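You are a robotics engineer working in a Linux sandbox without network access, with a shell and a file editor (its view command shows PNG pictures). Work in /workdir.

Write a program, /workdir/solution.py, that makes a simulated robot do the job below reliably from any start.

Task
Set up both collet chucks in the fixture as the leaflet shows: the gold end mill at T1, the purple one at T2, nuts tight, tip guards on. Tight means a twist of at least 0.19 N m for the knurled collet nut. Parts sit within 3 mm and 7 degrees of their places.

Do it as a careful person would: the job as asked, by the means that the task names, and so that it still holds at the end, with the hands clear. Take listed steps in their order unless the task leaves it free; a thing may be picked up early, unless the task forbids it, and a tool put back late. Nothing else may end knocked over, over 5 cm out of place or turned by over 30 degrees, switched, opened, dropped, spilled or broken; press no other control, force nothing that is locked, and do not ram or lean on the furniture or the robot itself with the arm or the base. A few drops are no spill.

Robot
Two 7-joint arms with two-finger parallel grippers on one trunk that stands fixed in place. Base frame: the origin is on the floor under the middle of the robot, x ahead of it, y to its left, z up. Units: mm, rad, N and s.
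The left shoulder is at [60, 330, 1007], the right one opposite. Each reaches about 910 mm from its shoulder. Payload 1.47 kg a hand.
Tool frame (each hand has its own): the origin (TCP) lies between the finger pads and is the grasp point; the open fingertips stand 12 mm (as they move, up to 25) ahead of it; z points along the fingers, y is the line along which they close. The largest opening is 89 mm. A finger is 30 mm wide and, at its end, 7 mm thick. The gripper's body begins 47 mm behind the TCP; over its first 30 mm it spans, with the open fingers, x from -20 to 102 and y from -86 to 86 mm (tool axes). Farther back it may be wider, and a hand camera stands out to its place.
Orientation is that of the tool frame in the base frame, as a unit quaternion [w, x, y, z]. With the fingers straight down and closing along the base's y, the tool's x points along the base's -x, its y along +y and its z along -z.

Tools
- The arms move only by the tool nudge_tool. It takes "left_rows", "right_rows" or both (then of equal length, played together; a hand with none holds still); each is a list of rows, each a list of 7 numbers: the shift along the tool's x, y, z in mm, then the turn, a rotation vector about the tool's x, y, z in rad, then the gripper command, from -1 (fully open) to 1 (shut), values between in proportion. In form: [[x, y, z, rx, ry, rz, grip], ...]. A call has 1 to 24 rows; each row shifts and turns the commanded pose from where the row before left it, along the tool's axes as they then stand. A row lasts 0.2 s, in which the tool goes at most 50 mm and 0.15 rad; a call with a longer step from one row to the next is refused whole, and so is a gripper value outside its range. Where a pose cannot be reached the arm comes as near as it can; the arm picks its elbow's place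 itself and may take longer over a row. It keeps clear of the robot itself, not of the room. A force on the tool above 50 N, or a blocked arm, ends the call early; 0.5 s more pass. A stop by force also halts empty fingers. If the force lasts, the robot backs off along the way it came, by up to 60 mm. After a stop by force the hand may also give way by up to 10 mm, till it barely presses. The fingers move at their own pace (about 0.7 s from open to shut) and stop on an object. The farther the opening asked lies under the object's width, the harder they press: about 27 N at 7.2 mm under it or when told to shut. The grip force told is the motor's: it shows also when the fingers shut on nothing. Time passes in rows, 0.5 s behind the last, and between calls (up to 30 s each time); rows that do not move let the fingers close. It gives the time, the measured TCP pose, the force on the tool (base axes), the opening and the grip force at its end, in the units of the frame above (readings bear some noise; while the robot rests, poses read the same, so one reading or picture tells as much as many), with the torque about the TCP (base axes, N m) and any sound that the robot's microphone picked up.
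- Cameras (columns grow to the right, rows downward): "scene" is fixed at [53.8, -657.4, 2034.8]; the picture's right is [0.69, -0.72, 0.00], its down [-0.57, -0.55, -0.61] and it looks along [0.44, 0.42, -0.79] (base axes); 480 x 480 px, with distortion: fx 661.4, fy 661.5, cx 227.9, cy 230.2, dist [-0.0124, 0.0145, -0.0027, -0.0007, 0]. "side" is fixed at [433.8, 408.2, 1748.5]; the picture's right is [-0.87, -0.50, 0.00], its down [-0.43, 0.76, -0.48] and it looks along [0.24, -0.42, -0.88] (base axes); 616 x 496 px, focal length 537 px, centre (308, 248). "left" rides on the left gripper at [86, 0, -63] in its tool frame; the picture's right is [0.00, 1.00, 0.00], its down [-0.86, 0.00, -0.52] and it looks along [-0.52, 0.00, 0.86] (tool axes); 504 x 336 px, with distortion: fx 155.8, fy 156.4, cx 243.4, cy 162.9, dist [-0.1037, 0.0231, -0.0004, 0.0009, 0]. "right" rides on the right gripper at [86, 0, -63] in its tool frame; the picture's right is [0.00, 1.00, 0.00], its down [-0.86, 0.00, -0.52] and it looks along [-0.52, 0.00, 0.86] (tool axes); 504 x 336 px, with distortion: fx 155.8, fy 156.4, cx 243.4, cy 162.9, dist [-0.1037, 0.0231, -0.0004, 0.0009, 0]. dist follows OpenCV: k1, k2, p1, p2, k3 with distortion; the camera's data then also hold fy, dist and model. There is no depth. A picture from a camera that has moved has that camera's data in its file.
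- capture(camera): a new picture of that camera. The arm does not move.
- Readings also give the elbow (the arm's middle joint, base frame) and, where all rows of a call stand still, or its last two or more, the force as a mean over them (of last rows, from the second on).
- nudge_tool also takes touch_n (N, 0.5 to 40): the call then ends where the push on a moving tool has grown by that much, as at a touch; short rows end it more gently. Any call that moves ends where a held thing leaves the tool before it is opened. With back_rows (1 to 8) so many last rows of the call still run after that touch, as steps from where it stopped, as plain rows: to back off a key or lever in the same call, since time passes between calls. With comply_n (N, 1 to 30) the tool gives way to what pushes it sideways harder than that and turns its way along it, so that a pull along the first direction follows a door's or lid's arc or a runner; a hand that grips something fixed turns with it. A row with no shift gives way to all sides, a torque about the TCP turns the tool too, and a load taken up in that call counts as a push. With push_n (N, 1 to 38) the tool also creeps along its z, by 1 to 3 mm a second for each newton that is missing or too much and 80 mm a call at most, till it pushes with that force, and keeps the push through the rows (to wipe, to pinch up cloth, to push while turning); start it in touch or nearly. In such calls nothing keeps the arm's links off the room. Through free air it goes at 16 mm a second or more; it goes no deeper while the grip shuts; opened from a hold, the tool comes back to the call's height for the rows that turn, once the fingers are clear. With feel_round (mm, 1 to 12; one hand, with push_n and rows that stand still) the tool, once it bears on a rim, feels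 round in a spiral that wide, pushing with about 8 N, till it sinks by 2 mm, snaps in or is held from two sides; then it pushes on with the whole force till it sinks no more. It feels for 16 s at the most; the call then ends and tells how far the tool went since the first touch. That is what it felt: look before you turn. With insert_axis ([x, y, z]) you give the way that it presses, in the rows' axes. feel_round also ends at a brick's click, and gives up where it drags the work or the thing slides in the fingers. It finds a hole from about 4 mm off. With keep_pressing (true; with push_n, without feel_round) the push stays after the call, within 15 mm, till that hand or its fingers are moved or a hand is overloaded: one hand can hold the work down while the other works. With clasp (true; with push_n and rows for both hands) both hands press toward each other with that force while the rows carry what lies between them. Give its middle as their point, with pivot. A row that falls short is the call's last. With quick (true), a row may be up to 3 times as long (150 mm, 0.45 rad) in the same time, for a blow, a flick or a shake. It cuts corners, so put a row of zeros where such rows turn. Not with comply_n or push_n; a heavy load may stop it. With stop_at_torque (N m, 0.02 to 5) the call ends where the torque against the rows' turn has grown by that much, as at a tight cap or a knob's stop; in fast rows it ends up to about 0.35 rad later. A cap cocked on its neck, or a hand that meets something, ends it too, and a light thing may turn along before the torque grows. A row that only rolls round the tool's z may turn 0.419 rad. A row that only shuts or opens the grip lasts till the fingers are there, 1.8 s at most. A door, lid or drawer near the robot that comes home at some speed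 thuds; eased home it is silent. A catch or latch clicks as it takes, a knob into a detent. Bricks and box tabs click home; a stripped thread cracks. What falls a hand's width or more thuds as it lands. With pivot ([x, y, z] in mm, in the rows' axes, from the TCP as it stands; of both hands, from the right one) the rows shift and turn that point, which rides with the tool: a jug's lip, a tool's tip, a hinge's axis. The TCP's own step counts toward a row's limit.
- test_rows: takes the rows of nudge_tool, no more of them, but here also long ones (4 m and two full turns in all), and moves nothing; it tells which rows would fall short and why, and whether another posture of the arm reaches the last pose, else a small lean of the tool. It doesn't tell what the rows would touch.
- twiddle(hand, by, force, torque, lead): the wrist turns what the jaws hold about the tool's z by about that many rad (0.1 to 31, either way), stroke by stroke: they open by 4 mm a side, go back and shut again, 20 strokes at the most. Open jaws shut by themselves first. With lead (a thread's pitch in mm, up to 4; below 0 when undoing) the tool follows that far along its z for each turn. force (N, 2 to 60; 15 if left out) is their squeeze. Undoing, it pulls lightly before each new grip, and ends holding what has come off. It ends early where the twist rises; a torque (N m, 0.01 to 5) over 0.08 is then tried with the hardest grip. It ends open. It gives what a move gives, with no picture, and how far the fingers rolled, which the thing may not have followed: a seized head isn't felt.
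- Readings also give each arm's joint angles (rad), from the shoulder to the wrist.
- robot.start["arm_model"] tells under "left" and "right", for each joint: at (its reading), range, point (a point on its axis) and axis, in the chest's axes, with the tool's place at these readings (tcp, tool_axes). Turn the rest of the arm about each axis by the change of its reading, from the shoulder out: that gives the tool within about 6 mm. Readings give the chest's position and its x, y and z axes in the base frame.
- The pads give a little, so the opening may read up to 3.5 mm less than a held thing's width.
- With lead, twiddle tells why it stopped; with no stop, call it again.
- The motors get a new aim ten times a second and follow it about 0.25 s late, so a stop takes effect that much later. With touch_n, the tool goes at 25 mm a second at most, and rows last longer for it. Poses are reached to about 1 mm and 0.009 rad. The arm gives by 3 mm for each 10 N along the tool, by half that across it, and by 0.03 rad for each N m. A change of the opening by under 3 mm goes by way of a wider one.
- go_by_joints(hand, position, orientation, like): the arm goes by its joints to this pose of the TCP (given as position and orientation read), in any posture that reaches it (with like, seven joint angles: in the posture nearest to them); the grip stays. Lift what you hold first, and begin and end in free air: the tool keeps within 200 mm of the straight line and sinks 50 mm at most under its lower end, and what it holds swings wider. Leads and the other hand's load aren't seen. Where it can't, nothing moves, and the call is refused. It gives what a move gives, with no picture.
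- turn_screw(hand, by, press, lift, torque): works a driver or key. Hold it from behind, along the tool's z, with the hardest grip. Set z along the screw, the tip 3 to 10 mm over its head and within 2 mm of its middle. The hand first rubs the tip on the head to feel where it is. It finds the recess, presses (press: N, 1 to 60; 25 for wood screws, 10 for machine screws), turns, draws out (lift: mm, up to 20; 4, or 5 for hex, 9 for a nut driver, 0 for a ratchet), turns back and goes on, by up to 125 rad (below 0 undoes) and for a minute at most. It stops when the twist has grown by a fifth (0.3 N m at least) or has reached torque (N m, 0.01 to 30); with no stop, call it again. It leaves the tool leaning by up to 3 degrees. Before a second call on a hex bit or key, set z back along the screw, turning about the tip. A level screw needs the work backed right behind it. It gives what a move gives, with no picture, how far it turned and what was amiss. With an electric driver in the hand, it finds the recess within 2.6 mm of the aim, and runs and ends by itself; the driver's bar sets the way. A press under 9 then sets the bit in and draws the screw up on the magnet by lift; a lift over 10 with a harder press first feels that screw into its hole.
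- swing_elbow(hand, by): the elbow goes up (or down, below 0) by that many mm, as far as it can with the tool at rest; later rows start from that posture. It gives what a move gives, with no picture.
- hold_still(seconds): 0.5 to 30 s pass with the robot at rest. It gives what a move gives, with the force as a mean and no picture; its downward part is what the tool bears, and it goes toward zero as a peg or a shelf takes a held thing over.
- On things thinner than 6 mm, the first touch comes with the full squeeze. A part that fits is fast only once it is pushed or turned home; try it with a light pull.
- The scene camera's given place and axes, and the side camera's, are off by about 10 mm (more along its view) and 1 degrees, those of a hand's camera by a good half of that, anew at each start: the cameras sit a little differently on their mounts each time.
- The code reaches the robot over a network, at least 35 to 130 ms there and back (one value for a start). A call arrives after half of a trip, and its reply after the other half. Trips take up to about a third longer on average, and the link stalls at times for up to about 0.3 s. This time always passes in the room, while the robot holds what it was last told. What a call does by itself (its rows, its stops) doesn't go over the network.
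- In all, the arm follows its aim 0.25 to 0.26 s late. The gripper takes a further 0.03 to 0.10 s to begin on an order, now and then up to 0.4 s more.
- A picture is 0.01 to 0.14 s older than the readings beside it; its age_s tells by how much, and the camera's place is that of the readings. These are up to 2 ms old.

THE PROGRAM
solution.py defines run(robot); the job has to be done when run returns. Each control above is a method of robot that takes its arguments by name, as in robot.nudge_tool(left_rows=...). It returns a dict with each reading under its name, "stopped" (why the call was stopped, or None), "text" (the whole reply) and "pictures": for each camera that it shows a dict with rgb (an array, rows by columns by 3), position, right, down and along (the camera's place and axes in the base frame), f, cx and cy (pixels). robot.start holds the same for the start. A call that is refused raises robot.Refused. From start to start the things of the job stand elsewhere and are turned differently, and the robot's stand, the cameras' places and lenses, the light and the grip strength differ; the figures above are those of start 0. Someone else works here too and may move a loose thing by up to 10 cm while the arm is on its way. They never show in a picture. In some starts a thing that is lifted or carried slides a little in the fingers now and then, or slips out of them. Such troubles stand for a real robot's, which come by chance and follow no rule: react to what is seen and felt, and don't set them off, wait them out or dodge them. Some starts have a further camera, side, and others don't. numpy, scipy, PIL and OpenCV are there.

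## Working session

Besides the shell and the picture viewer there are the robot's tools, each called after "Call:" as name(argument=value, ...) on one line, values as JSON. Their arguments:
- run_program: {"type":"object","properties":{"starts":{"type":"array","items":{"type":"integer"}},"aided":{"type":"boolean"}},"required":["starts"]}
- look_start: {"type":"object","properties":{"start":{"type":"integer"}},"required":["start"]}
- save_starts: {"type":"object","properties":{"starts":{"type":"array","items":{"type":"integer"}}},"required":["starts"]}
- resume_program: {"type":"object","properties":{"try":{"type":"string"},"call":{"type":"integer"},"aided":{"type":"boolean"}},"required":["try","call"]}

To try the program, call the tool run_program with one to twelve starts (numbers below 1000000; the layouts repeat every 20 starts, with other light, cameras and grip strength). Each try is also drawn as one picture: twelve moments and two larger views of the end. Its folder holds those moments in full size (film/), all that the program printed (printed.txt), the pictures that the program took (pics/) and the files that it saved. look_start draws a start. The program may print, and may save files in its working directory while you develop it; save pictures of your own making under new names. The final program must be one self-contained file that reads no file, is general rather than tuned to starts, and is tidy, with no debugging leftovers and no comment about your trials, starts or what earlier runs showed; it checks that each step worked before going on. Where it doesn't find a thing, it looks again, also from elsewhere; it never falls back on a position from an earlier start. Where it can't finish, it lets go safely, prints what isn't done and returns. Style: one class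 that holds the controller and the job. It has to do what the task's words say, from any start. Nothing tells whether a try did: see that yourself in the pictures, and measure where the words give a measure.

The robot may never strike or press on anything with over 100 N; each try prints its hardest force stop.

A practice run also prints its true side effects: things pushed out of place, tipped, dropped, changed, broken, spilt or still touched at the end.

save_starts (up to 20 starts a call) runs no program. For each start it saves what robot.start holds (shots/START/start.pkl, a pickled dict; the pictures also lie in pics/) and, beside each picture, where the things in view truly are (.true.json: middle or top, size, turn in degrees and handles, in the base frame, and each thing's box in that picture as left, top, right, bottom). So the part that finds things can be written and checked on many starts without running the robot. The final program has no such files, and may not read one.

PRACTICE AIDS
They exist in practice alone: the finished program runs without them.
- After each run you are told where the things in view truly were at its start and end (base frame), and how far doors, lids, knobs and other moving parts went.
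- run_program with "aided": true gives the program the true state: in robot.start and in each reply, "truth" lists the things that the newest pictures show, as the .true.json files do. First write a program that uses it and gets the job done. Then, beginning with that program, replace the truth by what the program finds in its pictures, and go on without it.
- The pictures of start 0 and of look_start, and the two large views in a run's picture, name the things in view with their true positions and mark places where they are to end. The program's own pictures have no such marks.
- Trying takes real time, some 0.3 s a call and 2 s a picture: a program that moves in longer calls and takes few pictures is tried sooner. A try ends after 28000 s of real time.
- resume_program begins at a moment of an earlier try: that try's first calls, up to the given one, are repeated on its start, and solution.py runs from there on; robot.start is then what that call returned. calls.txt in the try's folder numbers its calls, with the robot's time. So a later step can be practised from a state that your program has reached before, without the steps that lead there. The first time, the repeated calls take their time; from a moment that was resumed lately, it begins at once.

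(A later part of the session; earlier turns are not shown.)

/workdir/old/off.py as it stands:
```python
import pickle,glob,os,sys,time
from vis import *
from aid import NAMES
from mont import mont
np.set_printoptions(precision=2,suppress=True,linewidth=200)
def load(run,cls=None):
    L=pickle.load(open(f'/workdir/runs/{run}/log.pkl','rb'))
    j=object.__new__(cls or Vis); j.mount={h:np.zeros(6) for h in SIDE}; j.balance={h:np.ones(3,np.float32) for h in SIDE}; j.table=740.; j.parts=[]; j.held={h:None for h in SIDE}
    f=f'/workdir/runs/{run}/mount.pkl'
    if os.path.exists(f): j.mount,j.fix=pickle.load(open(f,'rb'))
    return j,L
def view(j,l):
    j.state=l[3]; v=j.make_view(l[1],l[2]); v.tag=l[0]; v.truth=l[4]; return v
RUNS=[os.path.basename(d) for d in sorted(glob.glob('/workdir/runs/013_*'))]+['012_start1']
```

Call:
run_program(starts=[77,78,79,80,81,82,84,85,86,87,88,89])

```text
start 77: the program ran to its end; ended at 796 s after 469 calls; force stops 0; side effects: none; picture: runs/047_start77/film.png
truly, at the start (base frame, mm): collet chuck middle [749.0, 284.0, 807.0], turned -47.0 degrees; yellow ringed collet middle [720.0, -263.0, 758.0], turned 126.0 degrees; gold coated end mill middle [731.0, -368.0, 779.0], turned 85.0 degrees; yellow tip guard middle [648.0, -293.0, 752.0], turned 72.0 degrees; collet chuck middle [720.0, 198.0, 807.0], turned -5.0 degrees; blue ringed collet middle [518.0, -267.0, 758.0], turned 74.0 degrees; purple coated end mill middle [727.0, -423.0, 782.0], turned 125.0 degrees; blue tip guard middle [671.0, -248.0, 752.0], turned 124.0 degrees; knurled collet nut middle [543.0, 157.0, 751.0], turned 56.0 degrees; knurled collet nut middle [543.0, 239.0, 751.0], turned 107.0 degrees
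truly, at the end (base frame, mm): collet chuck middle [723.0, -114.0, 817.0], turned -92.0 degrees; yellow ringed collet middle [724.0, 5.0, 868.0], turned 144.0 degrees; gold coated end mill middle [724.0, 5.0, 883.0], turned 110.0 degrees; yellow tip guard middle [724.0, 6.0, 906.0], turned 56.0 degrees; collet chuck middle [723.0, 5.0, 817.0], turned -92.0 degrees; blue ringed collet middle [723.0, -115.0, 868.0], turned 88.0 degrees; purple coated end mill middle [722.0, -115.0, 886.0], turned 150.0 degrees; blue tip guard middle [722.0, -115.0, 913.0], turned 125.0 degrees; knurled collet nut middle [723.0, 5.0, 876.0], turned 44.0 degrees; knurled collet nut middle [723.0, -114.0, 876.0], turned 118.0 degrees; chuck stand middle [734.0, 241.0, 777.0], turned -109.0 degrees; end mill stand middle [729.0, -395.0, 755.0], turned -95.0 degrees

start 78: the program ran to its end; ended at 799 s after 467 calls; force stops 0; side effects: none; picture: runs/047_start78/film.png
truly, at the start (base frame, mm): collet chuck middle [726.0, 285.0, 807.0], turned -30.0 degrees; yellow ringed collet middle [580.0, -176.0, 758.0], turned 56.0 degrees; gold coated end mill middle [738.0, -281.0, 779.0], turned 56.0 degrees; yellow tip guard middle [541.0, -283.0, 752.0], turned 98.0 degrees; collet chuck middle [722.0, 195.0, 807.0], turned 12.0 degrees; blue ringed collet middle [680.0, -397.0, 758.0], turned 71.0 degrees; purple coated end mill middle [707.0, -328.0, 782.0], turned 96.0 degrees; blue tip guard middle [625.0, -363.0, 752.0], turned 119.0 degrees; knurled collet nut middle [612.0, 69.0, 751.0], turned 95.0 degrees; knurled collet nut middle [553.0, 264.0, 751.0], turned 92.0 degrees; chuck stand middle [724.0, 240.0, 777.0], turned -92.0 degrees
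truly, at the end (base frame, mm): collet chuck middle [723.0, -116.0, 817.0], turned -92.0 degrees; yellow ringed collet middle [723.0, 5.0, 868.0], turned 62.0 degrees; gold coated end mill middle [723.0, 4.0, 883.0], turned 62.0 degrees; yellow tip guard middle [722.0, 5.0, 906.0], turned 127.0 degrees; collet chuck middle [723.0, 4.0, 817.0], turned -89.0 degrees; blue ringed collet middle [724.0, -116.0, 868.0], turned 58.0 degrees; purple coated end mill middle [724.0, -116.0, 886.0], turned 110.0 degrees; blue tip guard middle [724.0, -115.0, 913.0], turned 141.0 degrees; knurled collet nut middle [723.0, -116.0, 876.0], turned 77.0 degrees; knurled collet nut middle [723.0, 4.0, 876.0], turned 85.0 degrees; chuck stand middle [724.0, 240.0, 777.0], turned -92.0 degrees; end mill stand middle [722.0, -304.0, 755.0], turned -124.0 degrees

start 79: the program ran to its end; ended at 872 s after 514 calls; force stops 0; side effects: none; picture: runs/047_start79/film.png
truly, at the start (base frame, mm): collet chuck middle [741.0, 270.0, 807.0], turned -16.0 degrees; yellow ringed collet middle [624.0, -234.0, 758.0], turned 100.0 degrees; gold coated end mill middle [722.0, -249.0, 779.0], turned 79.0 degrees; yellow tip guard middle [526.0, -316.0, 752.0], turned 57.0 degrees; collet chuck middle [760.0, 182.0, 807.0], turned 26.0 degrees; blue ringed collet middle [623.0, -382.0, 758.0], turned 103.0 degrees; purple coated end mill middle [712.0, -304.0, 782.0], turned 119.0 degrees; blue tip guard middle [685.0, -382.0, 752.0], turned 121.0 degrees; knurled collet nut middle [600.0, 100.0, 751.0], turned 117.0 degrees; knurled collet nut middle [552.0, 275.0, 751.0], turned 61.0 degrees; chuck stand middle [750.0, 226.0, 777.0], turned -78.0 degrees
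truly, at the end (base frame, mm): collet chuck middle [723.0, -114.0, 817.0], turned -92.0 degrees; yellow ringed collet middle [723.0, 5.0, 868.0], turned 116.0 degrees; gold coated end mill middle [723.0, 4.0, 883.0], turned 106.0 degrees; yellow tip guard middle [723.0, 5.0, 906.0], turned 83.0 degrees; collet chuck middle [723.0, 5.0, 817.0], turned -92.0 degrees; blue ringed collet middle [723.0, -115.0, 868.0], turned 117.0 degrees; purple coated end mill middle [723.0, -115.0, 886.0], turned 134.0 degrees; blue tip guard middle [723.0, -115.0, 913.0], turned 145.0 degrees; knurled collet nut middle [723.0, -114.0, 876.0], turned 82.0 degrees; knurled collet nut middle [723.0, 5.0, 876.0], turned 40.0 degrees; end mill stand middle [717.0, -276.0, 755.0], turned -101.0 degrees; chuck stand middle [750.0, 226.0, 777.0], turned -78.0 degrees
stopped in row 11 (right hand): the held thing left the tool; the commanded pose is now the measured one
the nut is not on its station

start 80: the program ran to its end; ended at 858 s after 502 calls; force stops 0; side effects: none; picture: runs/047_start80/film.png
truly, at the start (base frame, mm): collet chuck middle [738.0, 304.0, 807.0], turned -31.0 degrees; yellow ringed collet middle [518.0, -161.0, 758.0], turned 101.0 degrees; gold coated end mill middle [781.0, -280.0, 779.0], turned 64.0 degrees; yellow tip guard middle [635.0, -163.0, 752.0], turned 75.0 degrees; collet chuck middle [732.0, 214.0, 807.0], turned 11.0 degrees; blue ringed collet middle [649.0, -376.0, 758.0], turned 120.0 degrees; purple coated end mill middle [756.0, -331.0, 782.0], turned 104.0 degrees; blue tip guard middle [576.0, -360.0, 752.0], turned 78.0 degrees; knurled collet nut middle [583.0, 102.0, 751.0], turned 82.0 degrees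; knurled collet nut middle [575.0, 280.0, 751.0], turned 75.0 degrees
truly, at the end (base frame, mm): collet chuck middle [723.0, -115.0, 817.0], turned -92.0 degrees; yellow ringed collet middle [724.0, 6.0, 868.0], turned 94.0 degrees; gold coated end mill middle [724.0, 6.0, 883.0], turned 103.0 degrees; yellow tip guard middle [724.0, 6.0, 906.0], turned 103.0 degrees; collet chuck middle [723.0, 6.0, 817.0], turned -92.0 degrees; blue ringed collet middle [723.0, -115.0, 868.0], turned 148.0 degrees; purple coated end mill middle [723.0, -115.0, 886.0], turned 120.0 degrees; blue tip guard middle [723.0, -114.0, 913.0], turned 98.0 degrees; knurled collet nut middle [723.0, -115.0, 876.0], turned 66.0 degrees; knurled collet nut middle [723.0, 6.0, 876.0], turned 57.0 degrees; chuck stand middle [735.0, 259.0, 777.0], turned -93.0 degrees; end mill stand middle [768.0, -305.0, 755.0], turned -117.0 degrees
stopped in row 7 (left hand): the held thing left the tool; the commanded pose is now the measured one
the nut is not on its station

start 81: the program ran to its end; ended at 814 s after 465 calls; force stops 0; side effects: none; picture: runs/047_start81/film.png
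truly, at the start (base frame, mm): collet chuck middle [738.0, 273.0, 807.0], turned -50.0 degrees; yellow ringed collet middle [657.0, -187.0, 758.0], turned 111.0 degrees; gold coated end mill middle [778.0, -322.0, 779.0], turned 70.0 degrees; yellow tip guard middle [605.0, -226.0, 752.0], turned 76.0 degrees; collet chuck middle [705.0, 189.0, 807.0], turned -8.0 degrees; blue ringed collet middle [606.0, -288.0, 758.0], turned 103.0 degrees; purple coated end mill middle [759.0, -374.0, 782.0], turned 110.0 degrees; blue tip guard middle [595.0, -338.0, 752.0], turned 75.0 degrees; knurled collet nut middle [569.0, 105.0, 751.0], turned 114.0 degrees; knurled collet nut middle [529.0, 232.0, 751.0], turned 97.0 degrees
truly, at the end (base frame, mm): collet chuck middle [723.0, -115.0, 817.0], turned -92.0 degrees; yellow ringed collet middle [723.0, 5.0, 868.0], turned 112.0 degrees; gold coated end mill middle [723.0, 4.0, 883.0], turned 103.0 degrees; yellow tip guard middle [723.0, 4.0, 906.0], turned 97.0 degrees; collet chuck middle [723.0, 5.0, 817.0], turned -92.0 degrees; blue ringed collet middle [723.0, -115.0, 868.0], turned 74.0 degrees; purple coated end mill middle [723.0, -115.0, 886.0], turned 130.0 degrees; blue tip guard middle [724.0, -115.0, 913.0], turned 92.0 degrees; knurled collet nut middle [723.0, -115.0, 876.0], turned 92.0 degrees; knurled collet nut middle [723.0, 5.0, 876.0], turned 86.0 degrees; chuck stand middle [722.0, 231.0, 777.0], turned -112.0 degrees; end mill stand middle [768.0, -348.0, 755.0], turned -110.0 degrees

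start 82: the program ran to its end; ended at 796 s after 465 calls; force stops 0; side effects: none; picture: runs/047_start82/film.png
truly, at the start (base frame, mm): collet chuck middle [676.0, 313.0, 807.0], turned -41.0 degrees; yellow ringed collet middle [623.0, -201.0, 758.0], turned 98.0 degrees; gold coated end mill middle [710.0, -264.0, 779.0], turned 91.0 degrees; yellow tip guard middle [572.0, -297.0, 752.0], turned 100.0 degrees; collet chuck middle [656.0, 226.0, 807.0], turned 1.0 degrees; blue ringed collet middle [636.0, -255.0, 758.0], turned 114.0 degrees; purple coated end mill middle [711.0, -320.0, 782.0], turned 131.0 degrees; blue tip guard middle [546.0, -389.0, 752.0], turned 63.0 degrees; knurled collet nut middle [626.0, 42.0, 751.0], turned 111.0 degrees; knurled collet nut middle [564.0, 253.0, 751.0], turned 91.0 degrees; chuck stand middle [666.0, 269.0, 777.0], turned -103.0 degrees
truly, at the end (base frame, mm): collet chuck middle [723.0, -115.0, 817.0], turned -92.0 degrees; yellow ringed collet middle [723.0, 5.0, 868.0], turned 38.0 degrees; gold coated end mill middle [722.0, 5.0, 883.0], turned 109.0 degrees; yellow tip guard middle [722.0, 5.0, 906.0], turned 123.0 degrees; collet chuck middle [723.0, 5.0, 817.0], turned -92.0 degrees; blue ringed collet middle [723.0, -115.0, 868.0], turned 118.0 degrees; purple coated end mill middle [723.0, -115.0, 886.0], turned 144.0 degrees; blue tip guard middle [723.0, -115.0, 913.0], turned 89.0 degrees; knurled collet nut middle [723.0, -115.0, 876.0], turned 108.0 degrees; knurled collet nut middle [723.0, 5.0, 876.0], turned 78.0 degrees; chuck stand middle [666.0, 269.0, 777.0], turned -103.0 degrees; end mill stand middle [711.0, -293.0, 755.0], turned -88.0 degrees

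start 84: the program ran to its end; ended at 806 s after 480 calls; force stops 0; side effects: none; picture: runs/047_start84/film.png
truly, at the start (base frame, mm): collet chuck middle [650.0, 251.0, 807.0], turned -19.0 degrees; yellow ringed collet middle [653.0, -302.0, 758.0], turned 107.0 degrees; gold coated end mill middle [740.0, -349.0, 779.0], turned 112.0 degrees; yellow tip guard middle [587.0, -200.0, 752.0], turned 72.0 degrees; collet chuck middle [664.0, 162.0, 807.0], turned 23.0 degrees; blue ringed collet middle [656.0, -365.0, 758.0], turned 101.0 degrees; purple coated end mill middle [761.0, -401.0, 782.0], turned 152.0 degrees; blue tip guard middle [673.0, -236.0, 752.0], turned 117.0 degrees; knurled collet nut middle [525.0, 109.0, 751.0], turned 85.0 degrees; knurled collet nut middle [547.0, 281.0, 751.0], turned 66.0 degrees; chuck stand middle [657.0, 206.0, 777.0], turned -81.0 degrees
truly, at the end (base frame, mm): collet chuck middle [723.0, -114.0, 817.0], turned -92.0 degrees; yellow ringed collet middle [723.0, 5.0, 868.0], turned 73.0 degrees; gold coated end mill middle [723.0, 5.0, 883.0], turned 119.0 degrees; yellow tip guard middle [723.0, 6.0, 906.0], turned 89.0 degrees; collet chuck middle [723.0, 5.0, 817.0], turned -92.0 degrees; blue ringed collet middle [724.0, -114.0, 868.0], turned 118.0 degrees; purple coated end mill middle [724.0, -113.0, 886.0], turned 172.0 degrees; blue tip guard middle [724.0, -114.0, 913.0], turned 126.0 degrees; knurled collet nut middle [723.0, -114.0, 876.0], turned 66.0 degrees; knurled collet nut middle [723.0, 5.0, 876.0], turned 48.0 degrees; chuck stand middle [657.0, 206.0, 777.0], turned -81.0 degrees; end mill stand middle [750.0, -374.0, 755.0], turned -68.0 degrees

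start 85: the program ran to its end; ended at 812 s after 476 calls; force stops 0; side effects: none; picture: runs/047_start85/film.png
truly, at the start (base frame, mm): collet chuck middle [685.0, 247.0, 807.0], turned -4.0 degrees; yellow ringed collet middle [633.0, -184.0, 758.0], turned 64.0 degrees; gold coated end mill middle [753.0, -279.0, 779.0], turned 69.0 degrees; yellow tip guard middle [579.0, -305.0, 752.0], turned 71.0 degrees; collet chuck middle [722.0, 165.0, 807.0], turned 38.0 degrees; blue ringed collet middle [722.0, -407.0, 758.0], turned 83.0 degrees; purple coated end mill middle [733.0, -331.0, 782.0], turned 109.0 degrees; blue tip guard middle [526.0, -327.0, 752.0], turned 73.0 degrees; knurled collet nut middle [542.0, 47.0, 751.0], turned 94.0 degrees; knurled collet nut middle [542.0, 285.0, 751.0], turned 121.0 degrees
truly, at the end (base frame, mm): collet chuck middle [723.0, -116.0, 817.0], turned -92.0 degrees; yellow ringed collet middle [723.0, 5.0, 868.0], turned 70.0 degrees; gold coated end mill middle [723.0, 5.0, 883.0], turned 97.0 degrees; yellow tip guard middle [723.0, 5.0, 906.0], turned 96.0 degrees; collet chuck middle [723.0, 5.0, 817.0], turned -92.0 degrees; blue ringed collet middle [723.0, -116.0, 868.0], turned 47.0 degrees; purple coated end mill middle [723.0, -116.0, 886.0], turned 124.0 degrees; blue tip guard middle [724.0, -116.0, 913.0], turned 90.0 degrees; knurled collet nut middle [723.0, -116.0, 876.0], turned 78.0 degrees; knurled collet nut middle [723.0, 5.0, 876.0], turned 110.0 degrees; chuck stand middle [704.0, 206.0, 777.0], turned -66.0 degrees; end mill stand middle [744.0, -305.0, 755.0], turned -110.0 degrees

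start 86: the program ran to its end; ended at 870 s after 493 calls; force stops 0; side effects: none; picture: runs/047_start86/film.png
truly, at the start (base frame, mm): collet chuck middle [680.0, 240.0, 807.0], turned -18.0 degrees; yellow ringed collet middle [592.0, -176.0, 758.0], turned 104.0 degrees; gold coated end mill middle [721.0, -279.0, 779.0], turned 126.0 degrees; yellow tip guard middle [620.0, -313.0, 752.0], turned 128.0 degrees; collet chuck middle [695.0, 151.0, 807.0], turned 24.0 degrees; blue ringed collet middle [701.0, -409.0, 758.0], turned 85.0 degrees; purple coated end mill middle [754.0, -324.0, 782.0], turned 166.0 degrees; blue tip guard middle [585.0, -410.0, 752.0], turned 81.0 degrees; knurled collet nut middle [551.0, 39.0, 751.0], turned 94.0 degrees; knurled collet nut middle [571.0, 308.0, 751.0], turned 99.0 degrees
truly, at the end (base frame, mm): collet chuck middle [723.0, -115.0, 817.0], turned -92.0 degrees; yellow ringed collet middle [723.0, 5.0, 868.0], turned 112.0 degrees; gold coated end mill middle [723.0, 5.0, 883.0], turned 154.0 degrees; yellow tip guard middle [723.0, 5.0, 906.0], turned 153.0 degrees; collet chuck middle [723.0, 5.0, 817.0], turned -92.0 degrees; blue ringed collet middle [723.0, -115.0, 868.0], turned 110.0 degrees; purple coated end mill middle [723.0, -116.0, 886.0], turned 178.0 degrees; blue tip guard middle [724.0, -116.0, 913.0], turned 108.0 degrees; knurled collet nut middle [723.0, -115.0, 876.0], turned 78.0 degrees; knurled collet nut middle [723.0, 5.0, 876.0], turned 82.0 degrees; chuck stand middle [687.0, 195.0, 777.0], turned -80.0 degrees; end mill stand middle [737.0, -301.0, 755.0], turned -54.0 degrees
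there is no way to grasp the yellow collet

start 87: the program ran to its end; ended at 902 s after 516 calls; force stops 0; side effects: none; picture: runs/047_start87/film.png
truly, at the start (base frame, mm): collet chuck middle [687.0, 274.0, 807.0], turned -10.0 degrees; yellow ringed collet middle [607.0, -205.0, 758.0], turned 55.0 degrees; gold coated end mill middle [768.0, -345.0, 779.0], turned 67.0 degrees; yellow tip guard middle [606.0, -312.0, 752.0], turned 95.0 degrees; collet chuck middle [715.0, 188.0, 807.0], turned 32.0 degrees; blue ringed collet middle [657.0, -338.0, 758.0], turned 98.0 degrees; purple coated end mill middle [746.0, -396.0, 782.0], turned 107.0 degrees; blue tip guard middle [568.0, -376.0, 752.0], turned 112.0 degrees; knurled collet nut middle [540.0, 41.0, 751.0], turned 103.0 degrees; knurled collet nut middle [580.0, 278.0, 751.0], turned 108.0 degrees
truly, at the end (base frame, mm): collet chuck middle [723.0, -115.0, 817.0], turned -92.0 degrees; yellow ringed collet middle [723.0, 5.0, 868.0], turned 88.0 degrees; gold coated end mill middle [723.0, 5.0, 883.0], turned 118.0 degrees; yellow tip guard middle [723.0, 5.0, 906.0], turned 121.0 degrees; collet chuck middle [723.0, 4.0, 817.0], turned 88.0 degrees; blue ringed collet middle [724.0, -115.0, 868.0], turned 118.0 degrees; purple coated end mill middle [723.0, -115.0, 886.0], turned 126.0 degrees; blue tip guard middle [724.0, -115.0, 913.0], turned 132.0 degrees; knurled collet nut middle [723.0, -115.0, 876.0], turned 85.0 degrees; knurled collet nut middle [723.0, 4.0, 876.0], turned 89.0 degrees; chuck stand middle [701.0, 231.0, 777.0], turned -72.0 degrees; end mill stand middle [756.0, -371.0, 755.0], turned -114.0 degrees

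start 88: the program ran to its end; ended at 873 s after 503 calls; force stops 0; side effects: none; picture: runs/047_start88/film.png
truly, at the start (base frame, mm): collet chuck middle [698.0, 233.0, 807.0], turned -11.0 degrees; yellow ringed collet middle [584.0, -164.0, 758.0], turned 88.0 degrees; gold coated end mill middle [770.0, -310.0, 779.0], turned 72.0 degrees; yellow tip guard middle [622.0, -254.0, 752.0], turned 108.0 degrees; collet chuck middle [724.0, 147.0, 807.0], turned 31.0 degrees; blue ringed collet middle [682.0, -387.0, 758.0], turned 116.0 degrees; purple coated end mill middle [753.0, -363.0, 782.0], turned 112.0 degrees; blue tip guard middle [520.0, -328.0, 752.0], turned 123.0 degrees; knurled collet nut middle [544.0, 165.0, 751.0], turned 124.0 degrees; knurled collet nut middle [545.0, 269.0, 751.0], turned 68.0 degrees
truly, at the end (base frame, mm): collet chuck middle [723.0, -115.0, 817.0], turned -92.0 degrees; yellow ringed collet middle [723.0, 4.0, 868.0], turned 95.0 degrees; gold coated end mill middle [723.0, 4.0, 883.0], turned 107.0 degrees; yellow tip guard middle [723.0, 4.0, 906.0], turned 125.0 degrees; collet chuck middle [723.0, 4.0, 817.0], turned -92.0 degrees; blue ringed collet middle [723.0, -114.0, 868.0], turned 139.0 degrees; purple coated end mill middle [723.0, -115.0, 886.0], turned 131.0 degrees; blue tip guard middle [724.0, -114.0, 913.0], turned 125.0 degrees; knurled collet nut middle [723.0, -115.0, 876.0], turned 96.0 degrees; knurled collet nut middle [723.0, 4.0, 876.0], turned 52.0 degrees; chuck stand middle [711.0, 190.0, 777.0], turned -73.0 degrees; end mill stand middle [761.0, -336.0, 755.0], turned -108.0 degrees
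the yellow tip guard is no longer where it was

start 89: the program ran to its end; ended at 810 s after 464 calls; force stops 0; side effects: none; picture: runs/047_start89/film.png
truly, at the start (base frame, mm): collet chuck middle [699.0, 231.0, 807.0], turned -47.0 degrees; yellow ringed collet middle [579.0, -213.0, 758.0], turned 109.0 degrees; gold coated end mill middle [749.0, -298.0, 779.0], turned 120.0 degrees; yellow tip guard middle [653.0, -288.0, 752.0], turned 72.0 degrees; collet chuck middle [671.0, 146.0, 807.0], turned -5.0 degrees; blue ringed collet middle [707.0, -412.0, 758.0], turned 94.0 degrees; purple coated end mill middle [777.0, -347.0, 782.0], turned 160.0 degrees; blue tip guard middle [621.0, -236.0, 752.0], turned 95.0 degrees; knurled collet nut middle [573.0, 176.0, 751.0], turned 91.0 degrees; knurled collet nut middle [536.0, 276.0, 751.0], turned 95.0 degrees; chuck stand middle [685.0, 189.0, 777.0], turned -109.0 degrees
truly, at the end (base frame, mm): collet chuck middle [723.0, -115.0, 817.0], turned -91.0 degrees; yellow ringed collet middle [724.0, 6.0, 868.0], turned 148.0 degrees; gold coated end mill middle [724.0, 6.0, 883.0], turned 122.0 degrees; yellow tip guard middle [724.0, 5.0, 906.0], turned 114.0 degrees; collet chuck middle [723.0, 6.0, 817.0], turned -92.0 degrees; blue ringed collet middle [722.0, -115.0, 868.0], turned 115.0 degrees; purple coated end mill middle [723.0, -116.0, 886.0], turned -179.0 degrees; blue tip guard middle [723.0, -115.0, 913.0], turned 104.0 degrees; knurled collet nut middle [723.0, 6.0, 876.0], turned 82.0 degrees; knurled collet nut middle [723.0, -115.0, 876.0], turned 72.0 degrees; chuck stand middle [685.0, 189.0, 777.0], turned -109.0 degrees; end mill stand middle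 [763.0, -322.0, 755.0], turned -61.0 degrees
```

```bash
cd /workdir; cmp sol.py solution.py && echo same; for d in runs/047_start*; do echo "== $d"; cat $d/printed.txt | tail -5; done
```

```text
same
== runs/047_start77
== runs/047_start78
== runs/047_start79
stopped in row 11 (right hand): the held thing left the tool; the commanded pose is now the measured one
the nut is not on its station
== runs/047_start80
stopped in row 7 (left hand): the held thing left the tool; the commanded pose is now the measured one
the nut is not on its station
== runs/047_start81
== runs/047_start82
== runs/047_start84
== runs/047_start85
== runs/047_start86
there is no way to grasp the yellow collet
== runs/047_start87
== runs/047_start88
the yellow tip guard is no longer where it was
== runs/047_start89
```

View /workdir/runs/047_start79/film.png

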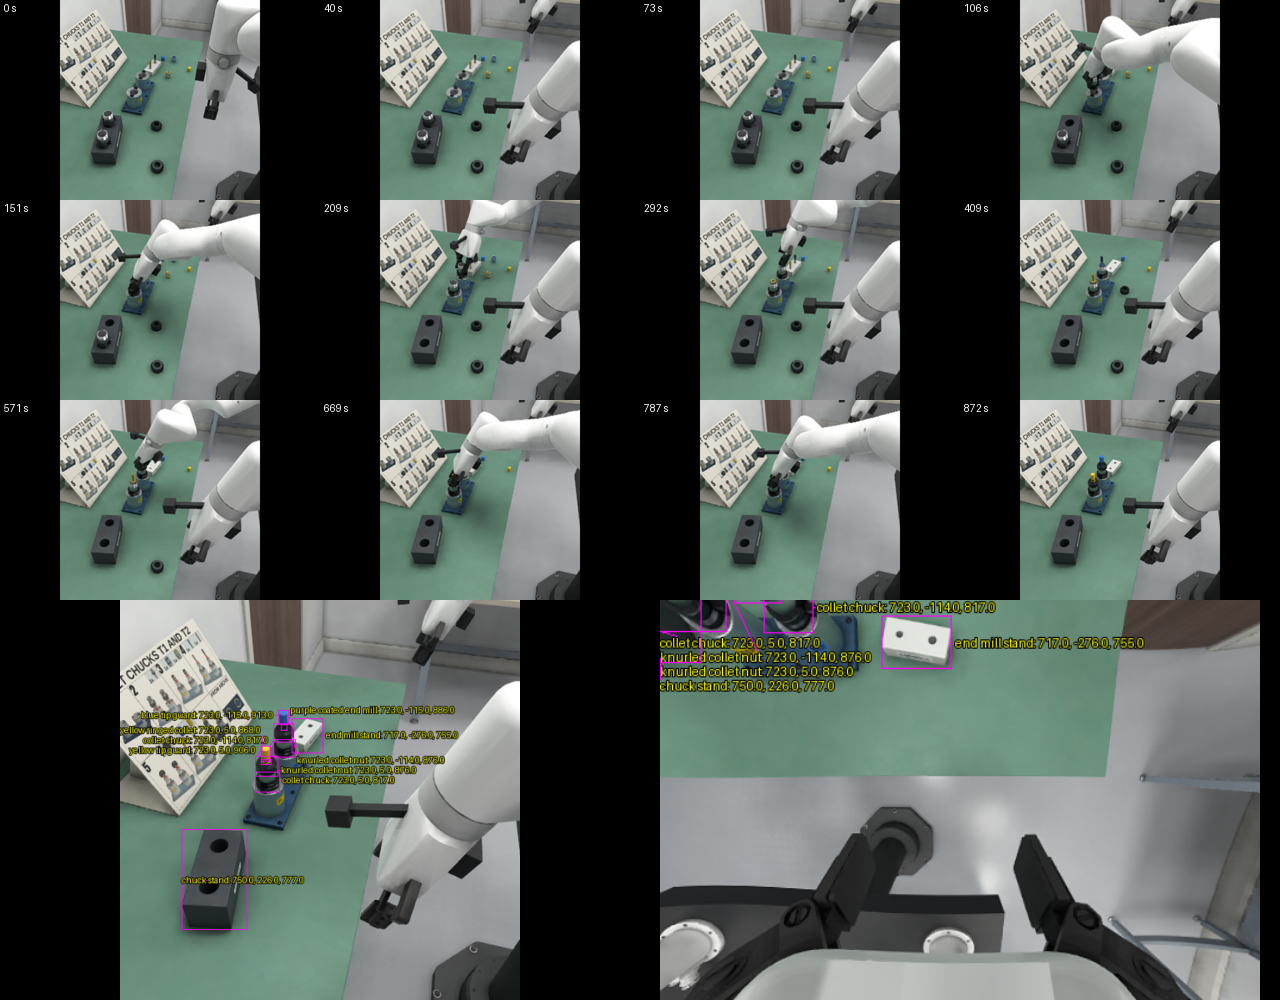

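View /workdir/runs/047_start86/film.png

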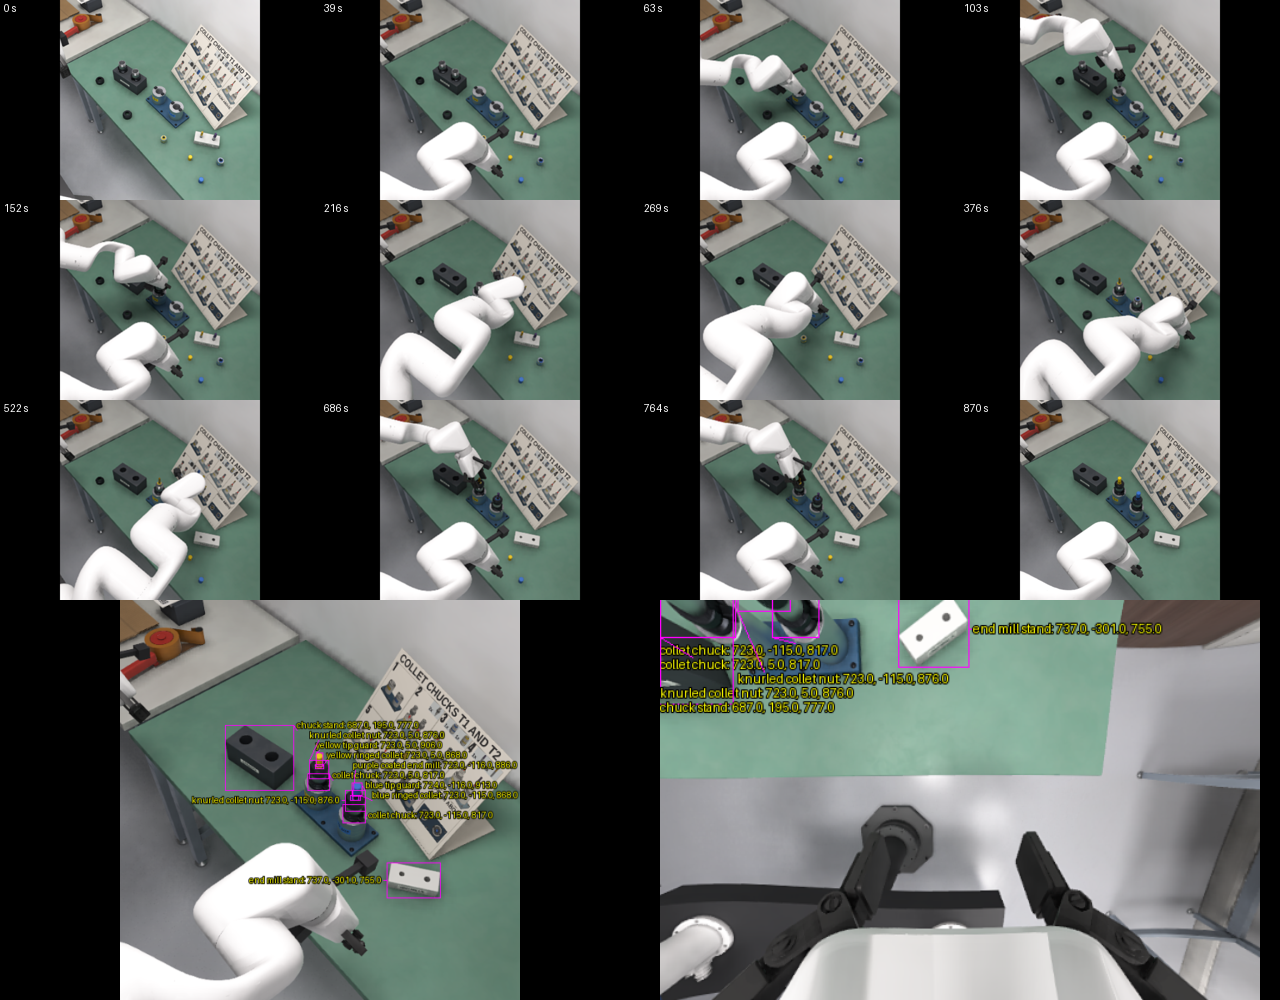

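View /workdir/runs/047_start88/film.png

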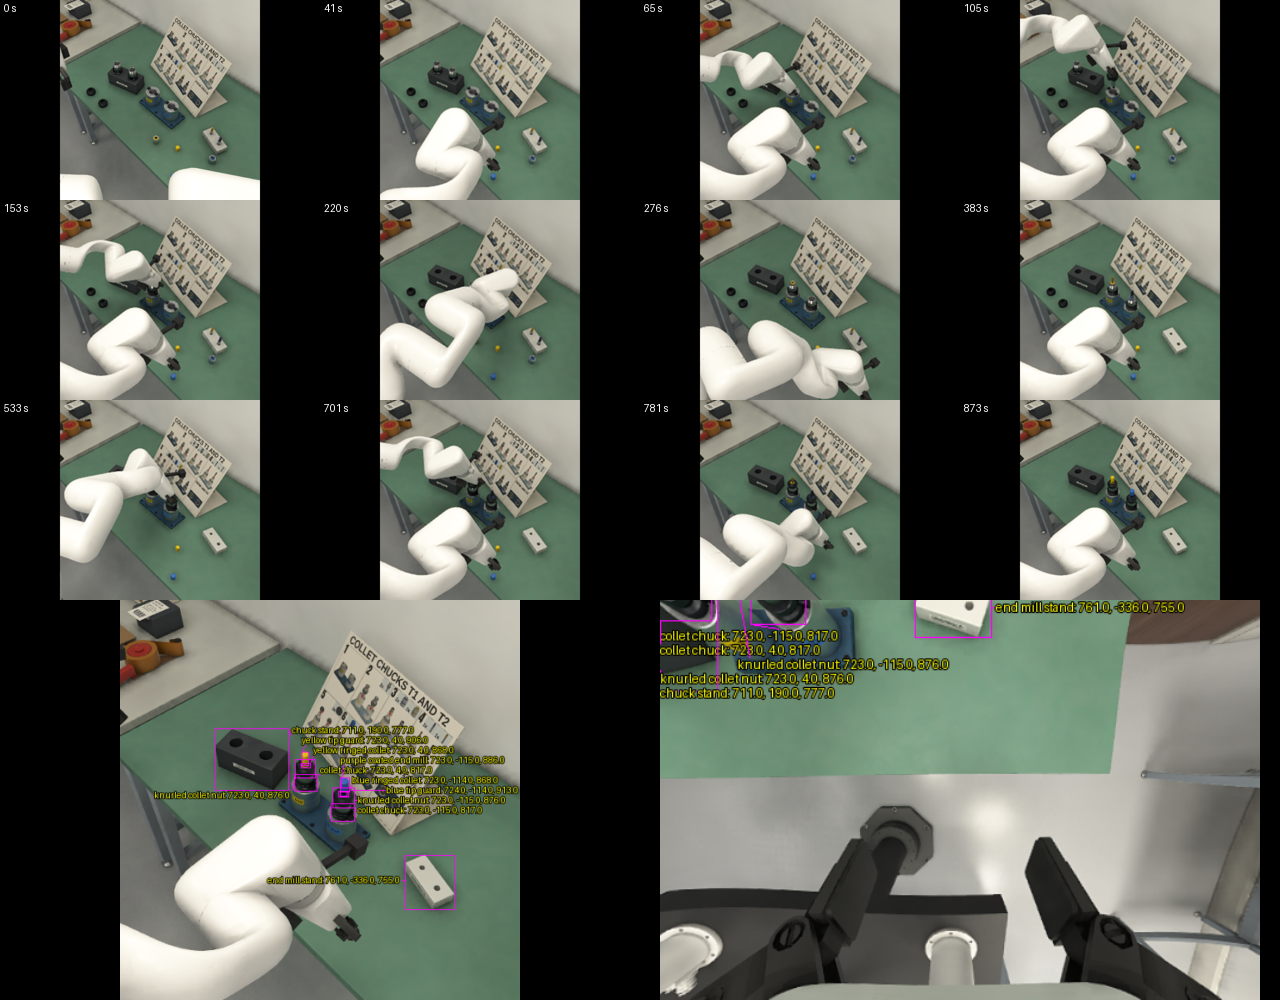

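```bash
cd /workdir; ls runs/047_start86 runs/047_start86/pics | head -30; grep -n "test_rows" runs/047_start86/calls.txt | head -50; echo; sed -n 1,5p runs/047_start87/calls.txt; for s in 77 78 79 80 81 82 84 85 86 87 88 89; do echo -n "$s: "; grep -c . runs/047_start$s/calls.txt; done
```

```text
runs/047_start86:
calls.txt
film
film.png
pics
printed.txt
solution.py

runs/047_start86/pics:
000_left.json
000_left.png
000_right.json
000_right.png
000_scene.json
000_scene.png
000_side.json
000_side.png
005_left.json
005_left.png
008_right.json
008_right.png
012_right.json
012_right.png
014_right.json
014_right.png
016_right.json
016_right.png
019_right.json
019_right.png
021_right.json
56:56 88.1 s test_rows
106:106 170.2 s test_rows
173:173 281.2 s test_rows
197:197 314.2 s test_rows
217:217 342.2 s test_rows
239:239 372.5 s test_rows
269:269 417.0 s test_rows
357:357 609.3 s test_rows
446:446 801.9 s test_rows
471:471 837.2 s test_rows

1 3.5 s go_by_joints
2 6.8 s go_by_joints
3 7.8 s nudge_tool
4 7.9 s capture
5 8.7 s go_by_joints
77: 469
78: 467
79: 514
80: 502
81: 465
82: 465
84: 480
85: 476
86: 493
87: 516
88: 503
89: 464
```

```bash
cd /workdir; sed -n 145,176p runs/047_start86/calls.txt; ls runs/047_start86/pics/*.png | sed 's/.*\///' | tr '\n' ' '; echo; cat harness.py | head -120; cat dev_solution.py; cat off.py; cat sheet.py
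```

```text
145 238.9 s nudge_tool
146 239.1 s capture
147 241.1 s nudge_tool
148 241.2 s capture
149 244.1 s nudge_tool
150 245.6 s go_by_joints
151 250.5 s nudge_tool
152 250.6 s capture
153 252.8 s nudge_tool
154 252.9 s capture
155 254.8 s nudge_tool
156 255.0 s capture
157 256.6 s nudge_tool
158 257.4 s nudge_tool
159 261.1 s nudge_tool
160 261.2 s capture
161 263.2 s nudge_tool
162 263.4 s capture
163 265.2 s nudge_tool
164 267.0 s go_by_joints
165 269.2 s nudge_tool
166 269.4 s capture
167 271.4 s nudge_tool
168 271.5 s capture
169 278.8 s nudge_tool
170 278.9 s capture
171 280.8 s nudge_tool
172 280.9 s capture
173 281.2 s test_rows
174 283.0 s nudge_tool
175 283.1 s capture
176 284.4 s nudge_tool
000_left.png 000_right.png 000_scene.png 000_side.png 005_left.png 008_right.png 012_right.png 014_right.png 016_right.png 019_right.png 021_right.png 034_left.png 037_left.png 039_left.png 041_left.png 044_left.png 056_left.png 058_left.png 063_right.png 065_right.png 071_left.png 075_left.png 077_left.png 092_left.png 094_left.png 126_left.png 129_left.png 132_left.png 135_left.png 137_left.png 150_left.png 153_left.png 175_right.png 178_right.png 182_left.png 184_left.png 187_left.png 191_left.png 193_left.png 198_right.png 200_right.png 202_right.png 204_right.png 207_right.png 211_right.png 213_right.png 224_right.png 226_right.png 228_right.png 230_right.png 233_right.png 237_right.png 239_right.png 250_right.png 252_right.png 255_right.png 258_right.png 260_right.png 273_right.png 275_right.png 279_right.png 282_right.png 284_right.png 297_right.png 299_right.png 303_left.png 305_left.png 311_right.png 314_right.png 316_right.png 328_right.png 330_right.png 394_right.png 396_right.png 400_left.png 402_left.png 405_left.png 408_left.png 411_left.png 422_left.png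 424_left.png 488_left.png 490_left.png 494_right.png 496_right.png 499_right.png 503_right.png 505_right.png 516_right.png 518_right.png 520_right.png 522_right.png 525_right.png 528_right.png 530_right.png 542_right.png 544_right.png 
import pickle, traceback, time, sys
from off import *
np.set_printoptions(precision=1,suppress=True,linewidth=200)
def short(k): return ''.join(w[0] for w in k.name.split())
class Dev(ChuckSetter):
    def __init__(s,r):
        super().__init__(r); s.log=[]; s.T=[]; s.depth=[]; s.out=open('dev.txt','w',buffering=1); s.ncall=0
        real=r
        class Proxy:
            def __getattr__(p,n):
                f=getattr(real,n)
                if n in('start','Refused'): return f
                def call(**k):
                    o=f(**k); s.ncall+=1
                    if n=='capture': s.last=o
                    if n=='nudge_tool':
                        heard=[l for l in o['text'].split('\n') if 'heard' in l]
                        if heard: s.say('   ',heard)
                        if 'feel_round' in k: s.say('    FEEL',str(o['stopped'])[:100],[l[:200] for l in o['text'].split('\n') if 'first touch' in l or 'felt' in l])
                    return o
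                return call
        s.robot=Proxy()
    def say(s,*a): print(*a,file=s.out)
    def report(s,t): s.say('  SETBACK',str(t)[:200],'t',s.state['t'],'call',s.ncall,s.reading('joint angles'),s.gap())
    def look(s):
        v=super().look(); s.T=s.last.get('truth') or []
        fr=sys._getframe(1); names=[]
        while fr and len(names)<3:
            if fr.f_code.co_filename.endswith('sol.py'): names.append(fr.f_code.co_name)
            fr=fr.f_back
        s.log.append((' '.join(names[::-1])+' '+getattr(s,'cur',''),s.arm.name,s.last['pictures'][s.arm.name],{k:v for k,v in s.state.items() if k not in('pictures','truth')},s.T))
        return v
    def err(s,kind,pose):
        m=apply(pose,UP*kind.height/2); c=[t for t in s.T if NAMES.get(t['name']) is kind]
        if not c: return 'no truth'
        t=min(c,key=lambda t:np.linalg.norm(t['centre']-m)); return 'err %s tilt %s yaw %.0f'%(m-t['centre'],t['tilt'],t['yaw'])+(' hd %.0f'%heading(pose[:3,2]) if lies(pose) else '')
    def convincing(s,x,*a):
        s.lastq=(x.quality,x.area,x.pose); return ChuckSetter.convincing(x,*a)
    def fit_rims(s,views,level_known=False):
        q=super().fit_rims(views,level_known); s.say('rims',s.arm.name,'%.2f'%q,s.arm.fixture[:3,3],'%.1f'%heading(s.arm.fixture[:3,0]),s.arm.mount[:3],s.arm.mount[3:]*1000); return q
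    def take_stock(s,views):
        super().take_stock(views)
        try: s.say('stock #%d/%d'%(len(s.log),len(views)),stock_errors(s,s.log[-len(views):]))
        except Exception: s.say('stock',[(p.kind.name,posture(p),s.middle(p)) for p in s.loose])
    def persist(s,step,*a):
        s.cur=short(a[0]) if len(a)>1 else ''
        s.say('STEP',step.__name__,s.cur,a[-1],'t',s.state['t'],'call',s.ncall); return super().persist(step,*a)
    def examine(s,part):
        try: super().examine(part)
        finally: s.say('  examine #%d'%len(s.log),posture(part),'q%.2f'%s.lastq[0],s.err(part.kind,part.pose))
    def refine(s,part):
        try: return super().refine(part)
        finally: s.say('  refine #%d'%(len(s.log)-1),'q%.2f a%d'%s.lastq[:2],s.err(part.kind,s.lastq[2]))
    def fit_shape(s,*a,**k):
        f=super().fit_shape(*a,**k); s.fits=getattr(s,'fits',[])[-3:]+[f]; return f
    def hole_contrast(s,*a):
        c=super().hole_contrast(*a); s.hc=getattr(s,'hc',[])[-1:]+[round(float(c.max()),2)]; return c
    def inspect(s,kind,station):
        o=None
        try: o=super().inspect(kind,station); return o
        finally: s.say('  inspect #%d'%len(s.log),short(kind),'q',s.hc[-1] if kind is CHUCK else ' '.join('%.2f'%f.quality for f in s.fits),'off',o,'seat',s.err(kind,s.socket(station)@lift(kind.seat)))
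    def plan(s,part,station):
        p=super().plan(part,station); pl=p.pose if p.place is None else p.place
        s.say('  plan',s.middle(part),p.arm.name,'cost %.1f az %.0f->%.0f tilt %.0f->%.0f'%(p.cost,azimuth_of(p.pose),azimuth_of(pl),s.slope(np.linalg.inv(p.pose)),s.slope(np.linalg.inv(pl))),'roll %.0f'%np.degrees(np.arcsin(p.pose[2,1])),'RELAY' if p.place is None else '','call',s.ncall); return p
    def resting_place(s):
        p=super().resting_place(); s.say('  rest',p[:3,3],'az %.0f tilt %.0f'%(azimuth_of(p),s.slope(np.linalg.inv(p))),'call',s.ncall); return p
    def go_by_joints(s,pose,wrist=.9):
        super().go_by_joints(pose,wrist)
        if wrist!=.9: s.say('  bend',np.degrees(s.reading('joint angles')).round(),'gap',s.gap(),'t',s.state['t'])
    def play(s,poses,trust=.4,**k):
        r=super().play(poses,trust,**k); m=step_between(poses[-1],s.pose())*(1,1,1,100,100,100)
        if not r and np.linalg.norm(m)>5 and 'feel_round' not in k: s.say('    miss',m,'rows',len(poses),'call',s.ncall,np.degrees(s.reading('joint angles')).round(),[l[:150] for l in s.state['text'].split('\n') if 'short' in l])
        return r
    def touch(s,end,force,stride=2.5):
        try: return super().touch(end,force,stride)
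        finally: s.say('  touch over end %s'%(s.pose()[:3,3]-end[:3,3]),str(s.state['stopped'])[:30],'F',s.reading('wrist_force'),'gap',s.gap(),'call',s.ncall)
    def release(s):
        if s.load: s.say('  release foot',(s.pose()@s.load.hold)[:3,3],'gap',s.gap())
        super().release()
    def turn(s,station,deg,*a,**k):
        a0=heading(s.pose()[:3,1]); z0=s.pose()[2,3]; r=super().turn(station,deg,*a,**k); dz=s.pose()[2,3]-z0
        if r or (s.gap()<40 and (abs(dz)>1.5 or getattr(s,'loud',0))): s.say('  turn%d %.0f dz %.1f'%(deg,wrap(heading(s.pose()[:3,1])-a0),dz),str(s.state['stopped'])[22:70],'tq %.2f'%ChuckSetter.twist(s,station),'F',s.reading('wrist_force'),'call',s.ncall)
        return r
    def twist(s,station):
        t=super().twist(station); s.out.write(' tw%.2f'%t+('\n' if t>NUT_TWIST else '')); return t
    def save(s):
        pickle.dump(s.log,open('log.pkl','wb'))
        pickle.dump(({a.name:a.mount for a in s.arms},{a.name:a.fixture for a in s.arms}),open('mount.pkl','wb'))
def run(robot,cls=Dev):
    j=cls(robot); t0=time.process_time()
    try: j.run()
    except Exception: j.say(traceback.format_exc()); print('CRASH')
    j.say('END t',j.state['t'],'calls',j.ncall,'pics',len(j.log),'cpu %.0f'%(time.process_time()-t0)); j.save()
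def resumed(robot,run,cls=Dev):
    """Dev object for a resumed try: calibration from the run, things from the truth."""
    j=cls.__new__(cls); st=robot.start
    robot.start.setdefault('arm_model',Fake.start['arm_model']); robot.start.setdefault('chest position',Fake.start['chest position'])
    cls.__init__(j,robot)
    m,fx=pickle.load(open(f'/workdir/runs/{run}/mount.pkl','rb'))
    for j.arm in j.arms:
        a=j.arm; a.mount=m[a.name]; a.fixture=fx[a.name]; a.aim=j.pose(); a.parked=np.linalg.norm(a.aim[:3,3]-j.home_pose()[:3,3])<5
        a.opening=0 if j.reading('grasp_force')>5 else min(j.gap()+.3,OPEN)
    j.arm=min(j.arms,key=lambda a:a.parked); j.furniture=[Record(kind=FIXTURE,pose=j.arm.fixture)]
    return j
def fitted_from_truth(j):
    T={tuple(t['centre']):t for c in ('scene','left','right') for t in (j.robot.capture(camera=c).get('truth') or [])}
    return T
def set_fitted(j,items):
    for kind,st in items: j.fitted.append(Record(kind=kind,pose=j.socket(st)@lift(kind.seat),support='station'))
class Dropper(Dev):
    """Practice only: lets go of parts in mid-carry, to exercise the recovery."""
    P=0.6; KINDS=None
    def __init__(s,r):
        super().__init__(r); s.rng=np.random.default_rng(int(r.start['pictures']['scene']['rgb'][::7,::7].sum())); s.done=set(); s.left=None
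    def insert(s,station,azimuth):
        k=(s.load.kind.name,station)
        if k not in s.done and s.rng.random()<s.P and (s.KINDS is None or any(n in k[0] for n in s.KINDS)):
            d=np.linalg.norm((s.socket(station)-s.pose())[:2,3])+150
            s.left=s.rng.uniform(.1,.9)*d if s.load.kind is not CHUCK else s.rng.uniform(90,d+10)
        s.done.add(k)
import sys; sys.path.insert(0,'/workdir')
import harness
def run(robot): harness.run(robot,harness.Dev)
import pickle,glob,os,sys,time,importlib
from sol import *
import sol
from mont import mont
np.set_printoptions(precision=2,suppress=True,linewidth=200)
NAMES={'collet chuck':CHUCK,'knurled collet nut':NUT,'yellow ringed collet':COLLETS[0],'blue ringed collet':COLLETS[1],'gold coated end mill':MILLS[0],'purple coated end mill':MILLS[1],'yellow tip guard':GUARDS[0],'blue tip guard':GUARDS[1]}
class Fake:
    start={'chest position':[0,0,1007.],'arm_model':{'left':{'point':[[60,330,0]]},'right':{'point':[[60,-330,0]]}}}
    Refused=KeyError
    def capture(s,camera): return {'pictures':{camera:s.pic}}
def load(run,cls=None,calibrated=True):
    L=pickle.load(open(f'/workdir/runs/{run}/log.pkl','rb')); j=(cls or ChuckSetter)(Fake())
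    f=f'/workdir/runs/{run}/mount.pkl'
    if calibrated and os.path.exists(f):
        m,fx=pickle.load(open(f,'rb'))
        for a in j.arms:
            a.mount=m[a.name]; x=fx[a.name]; a.fixture=x if np.ndim(x)==2 else frame(x[:3]-84*UP)@spin(x[3])
        j.furniture=[Record(kind=FIXTURE,pose=j.arms[0].fixture)]
    return j,L
def view(j,l):
    j.state=l[3]; j.arm=[a for a in j.arms if a.name==l[1]][0]; j.robot.pic=l[2]; v=ChuckSetter.look(j); v.tag=l[0]; v.truth=l[4]; return v
def truths(L,name):
    return list({tuple(t['centre']):t for l in L for t in (l[4] or []) if t['name']==name}.values())
def posture(p): return 'lying' if lies(p.pose) else 'up' if p.pose[2,2]>0 else 'inverted'
def stock_errors(j,L):
    o=[]
    for t in j.furniture[1:]:
        n='collet chuck leaflet' if t.kind is LEAFLET else t.kind.name; u=truths(L,n)[-1]
        o.append('%s %.0f/%.0f'%(t.kind.name[:5],np.hypot(*(t.pose[:3,3]-u['centre'])[:2]),wrap(2*(heading(t.pose[:3,0])-u['yaw']))/2))
    for p in j.loose:
        n=[k for k,v in NAMES.items() if v is p.kind][0]; e=min([np.linalg.norm(j.middle(p)-u['centre']) for u in truths(L,n)] or [999])
        o.append('%s%s %.1f q%.2f'%(''.join(w[0] for w in p.kind.name.split()),'' if posture(p)=='up' else '!'+posture(p),e,p.quality))
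    return ' '.join(o)+(' MISSING %s'%[k.name for k in j.missing()] if j.missing() else '')
RUNS=[os.path.basename(d) for d in sorted(glob.glob('/workdir/runs/013_*'))]+['012_start1']
import sys,pickle,cv2,numpy as np
from mont import mont
def sheet(run,sel=None,out='v/a.png',cols=3,scale=1.2,crop=None):
    L=pickle.load(open(f'runs/{run}/log.pkl','rb')); ims=[]
    for i,l in enumerate(L):
        if sel is not None and i not in sel: continue
        im=l[2]['rgb'][...,::-1].copy()
        if crop: im=im[crop[1]:crop[3],crop[0]:crop[2]]
        im=cv2.resize(im,None,fx=scale,fy=scale,interpolation=cv2.INTER_CUBIC)
        cv2.putText(im,f'{i} {l[0]} {l[1]}',(4,14),0,0.5,(0,255,255),1); ims.append(im)
    mont(ims,out,cols,1)
if __name__=='__main__':
    L=pickle.load(open(f'runs/{sys.argv[1]}/log.pkl','rb'))
    sheet(sys.argv[1],eval(sys.argv[2]),cols=int(sys.argv[3]),scale=float(sys.argv[4]),crop=eval(sys.argv[5]) if len(sys.argv)>5 else None)
```

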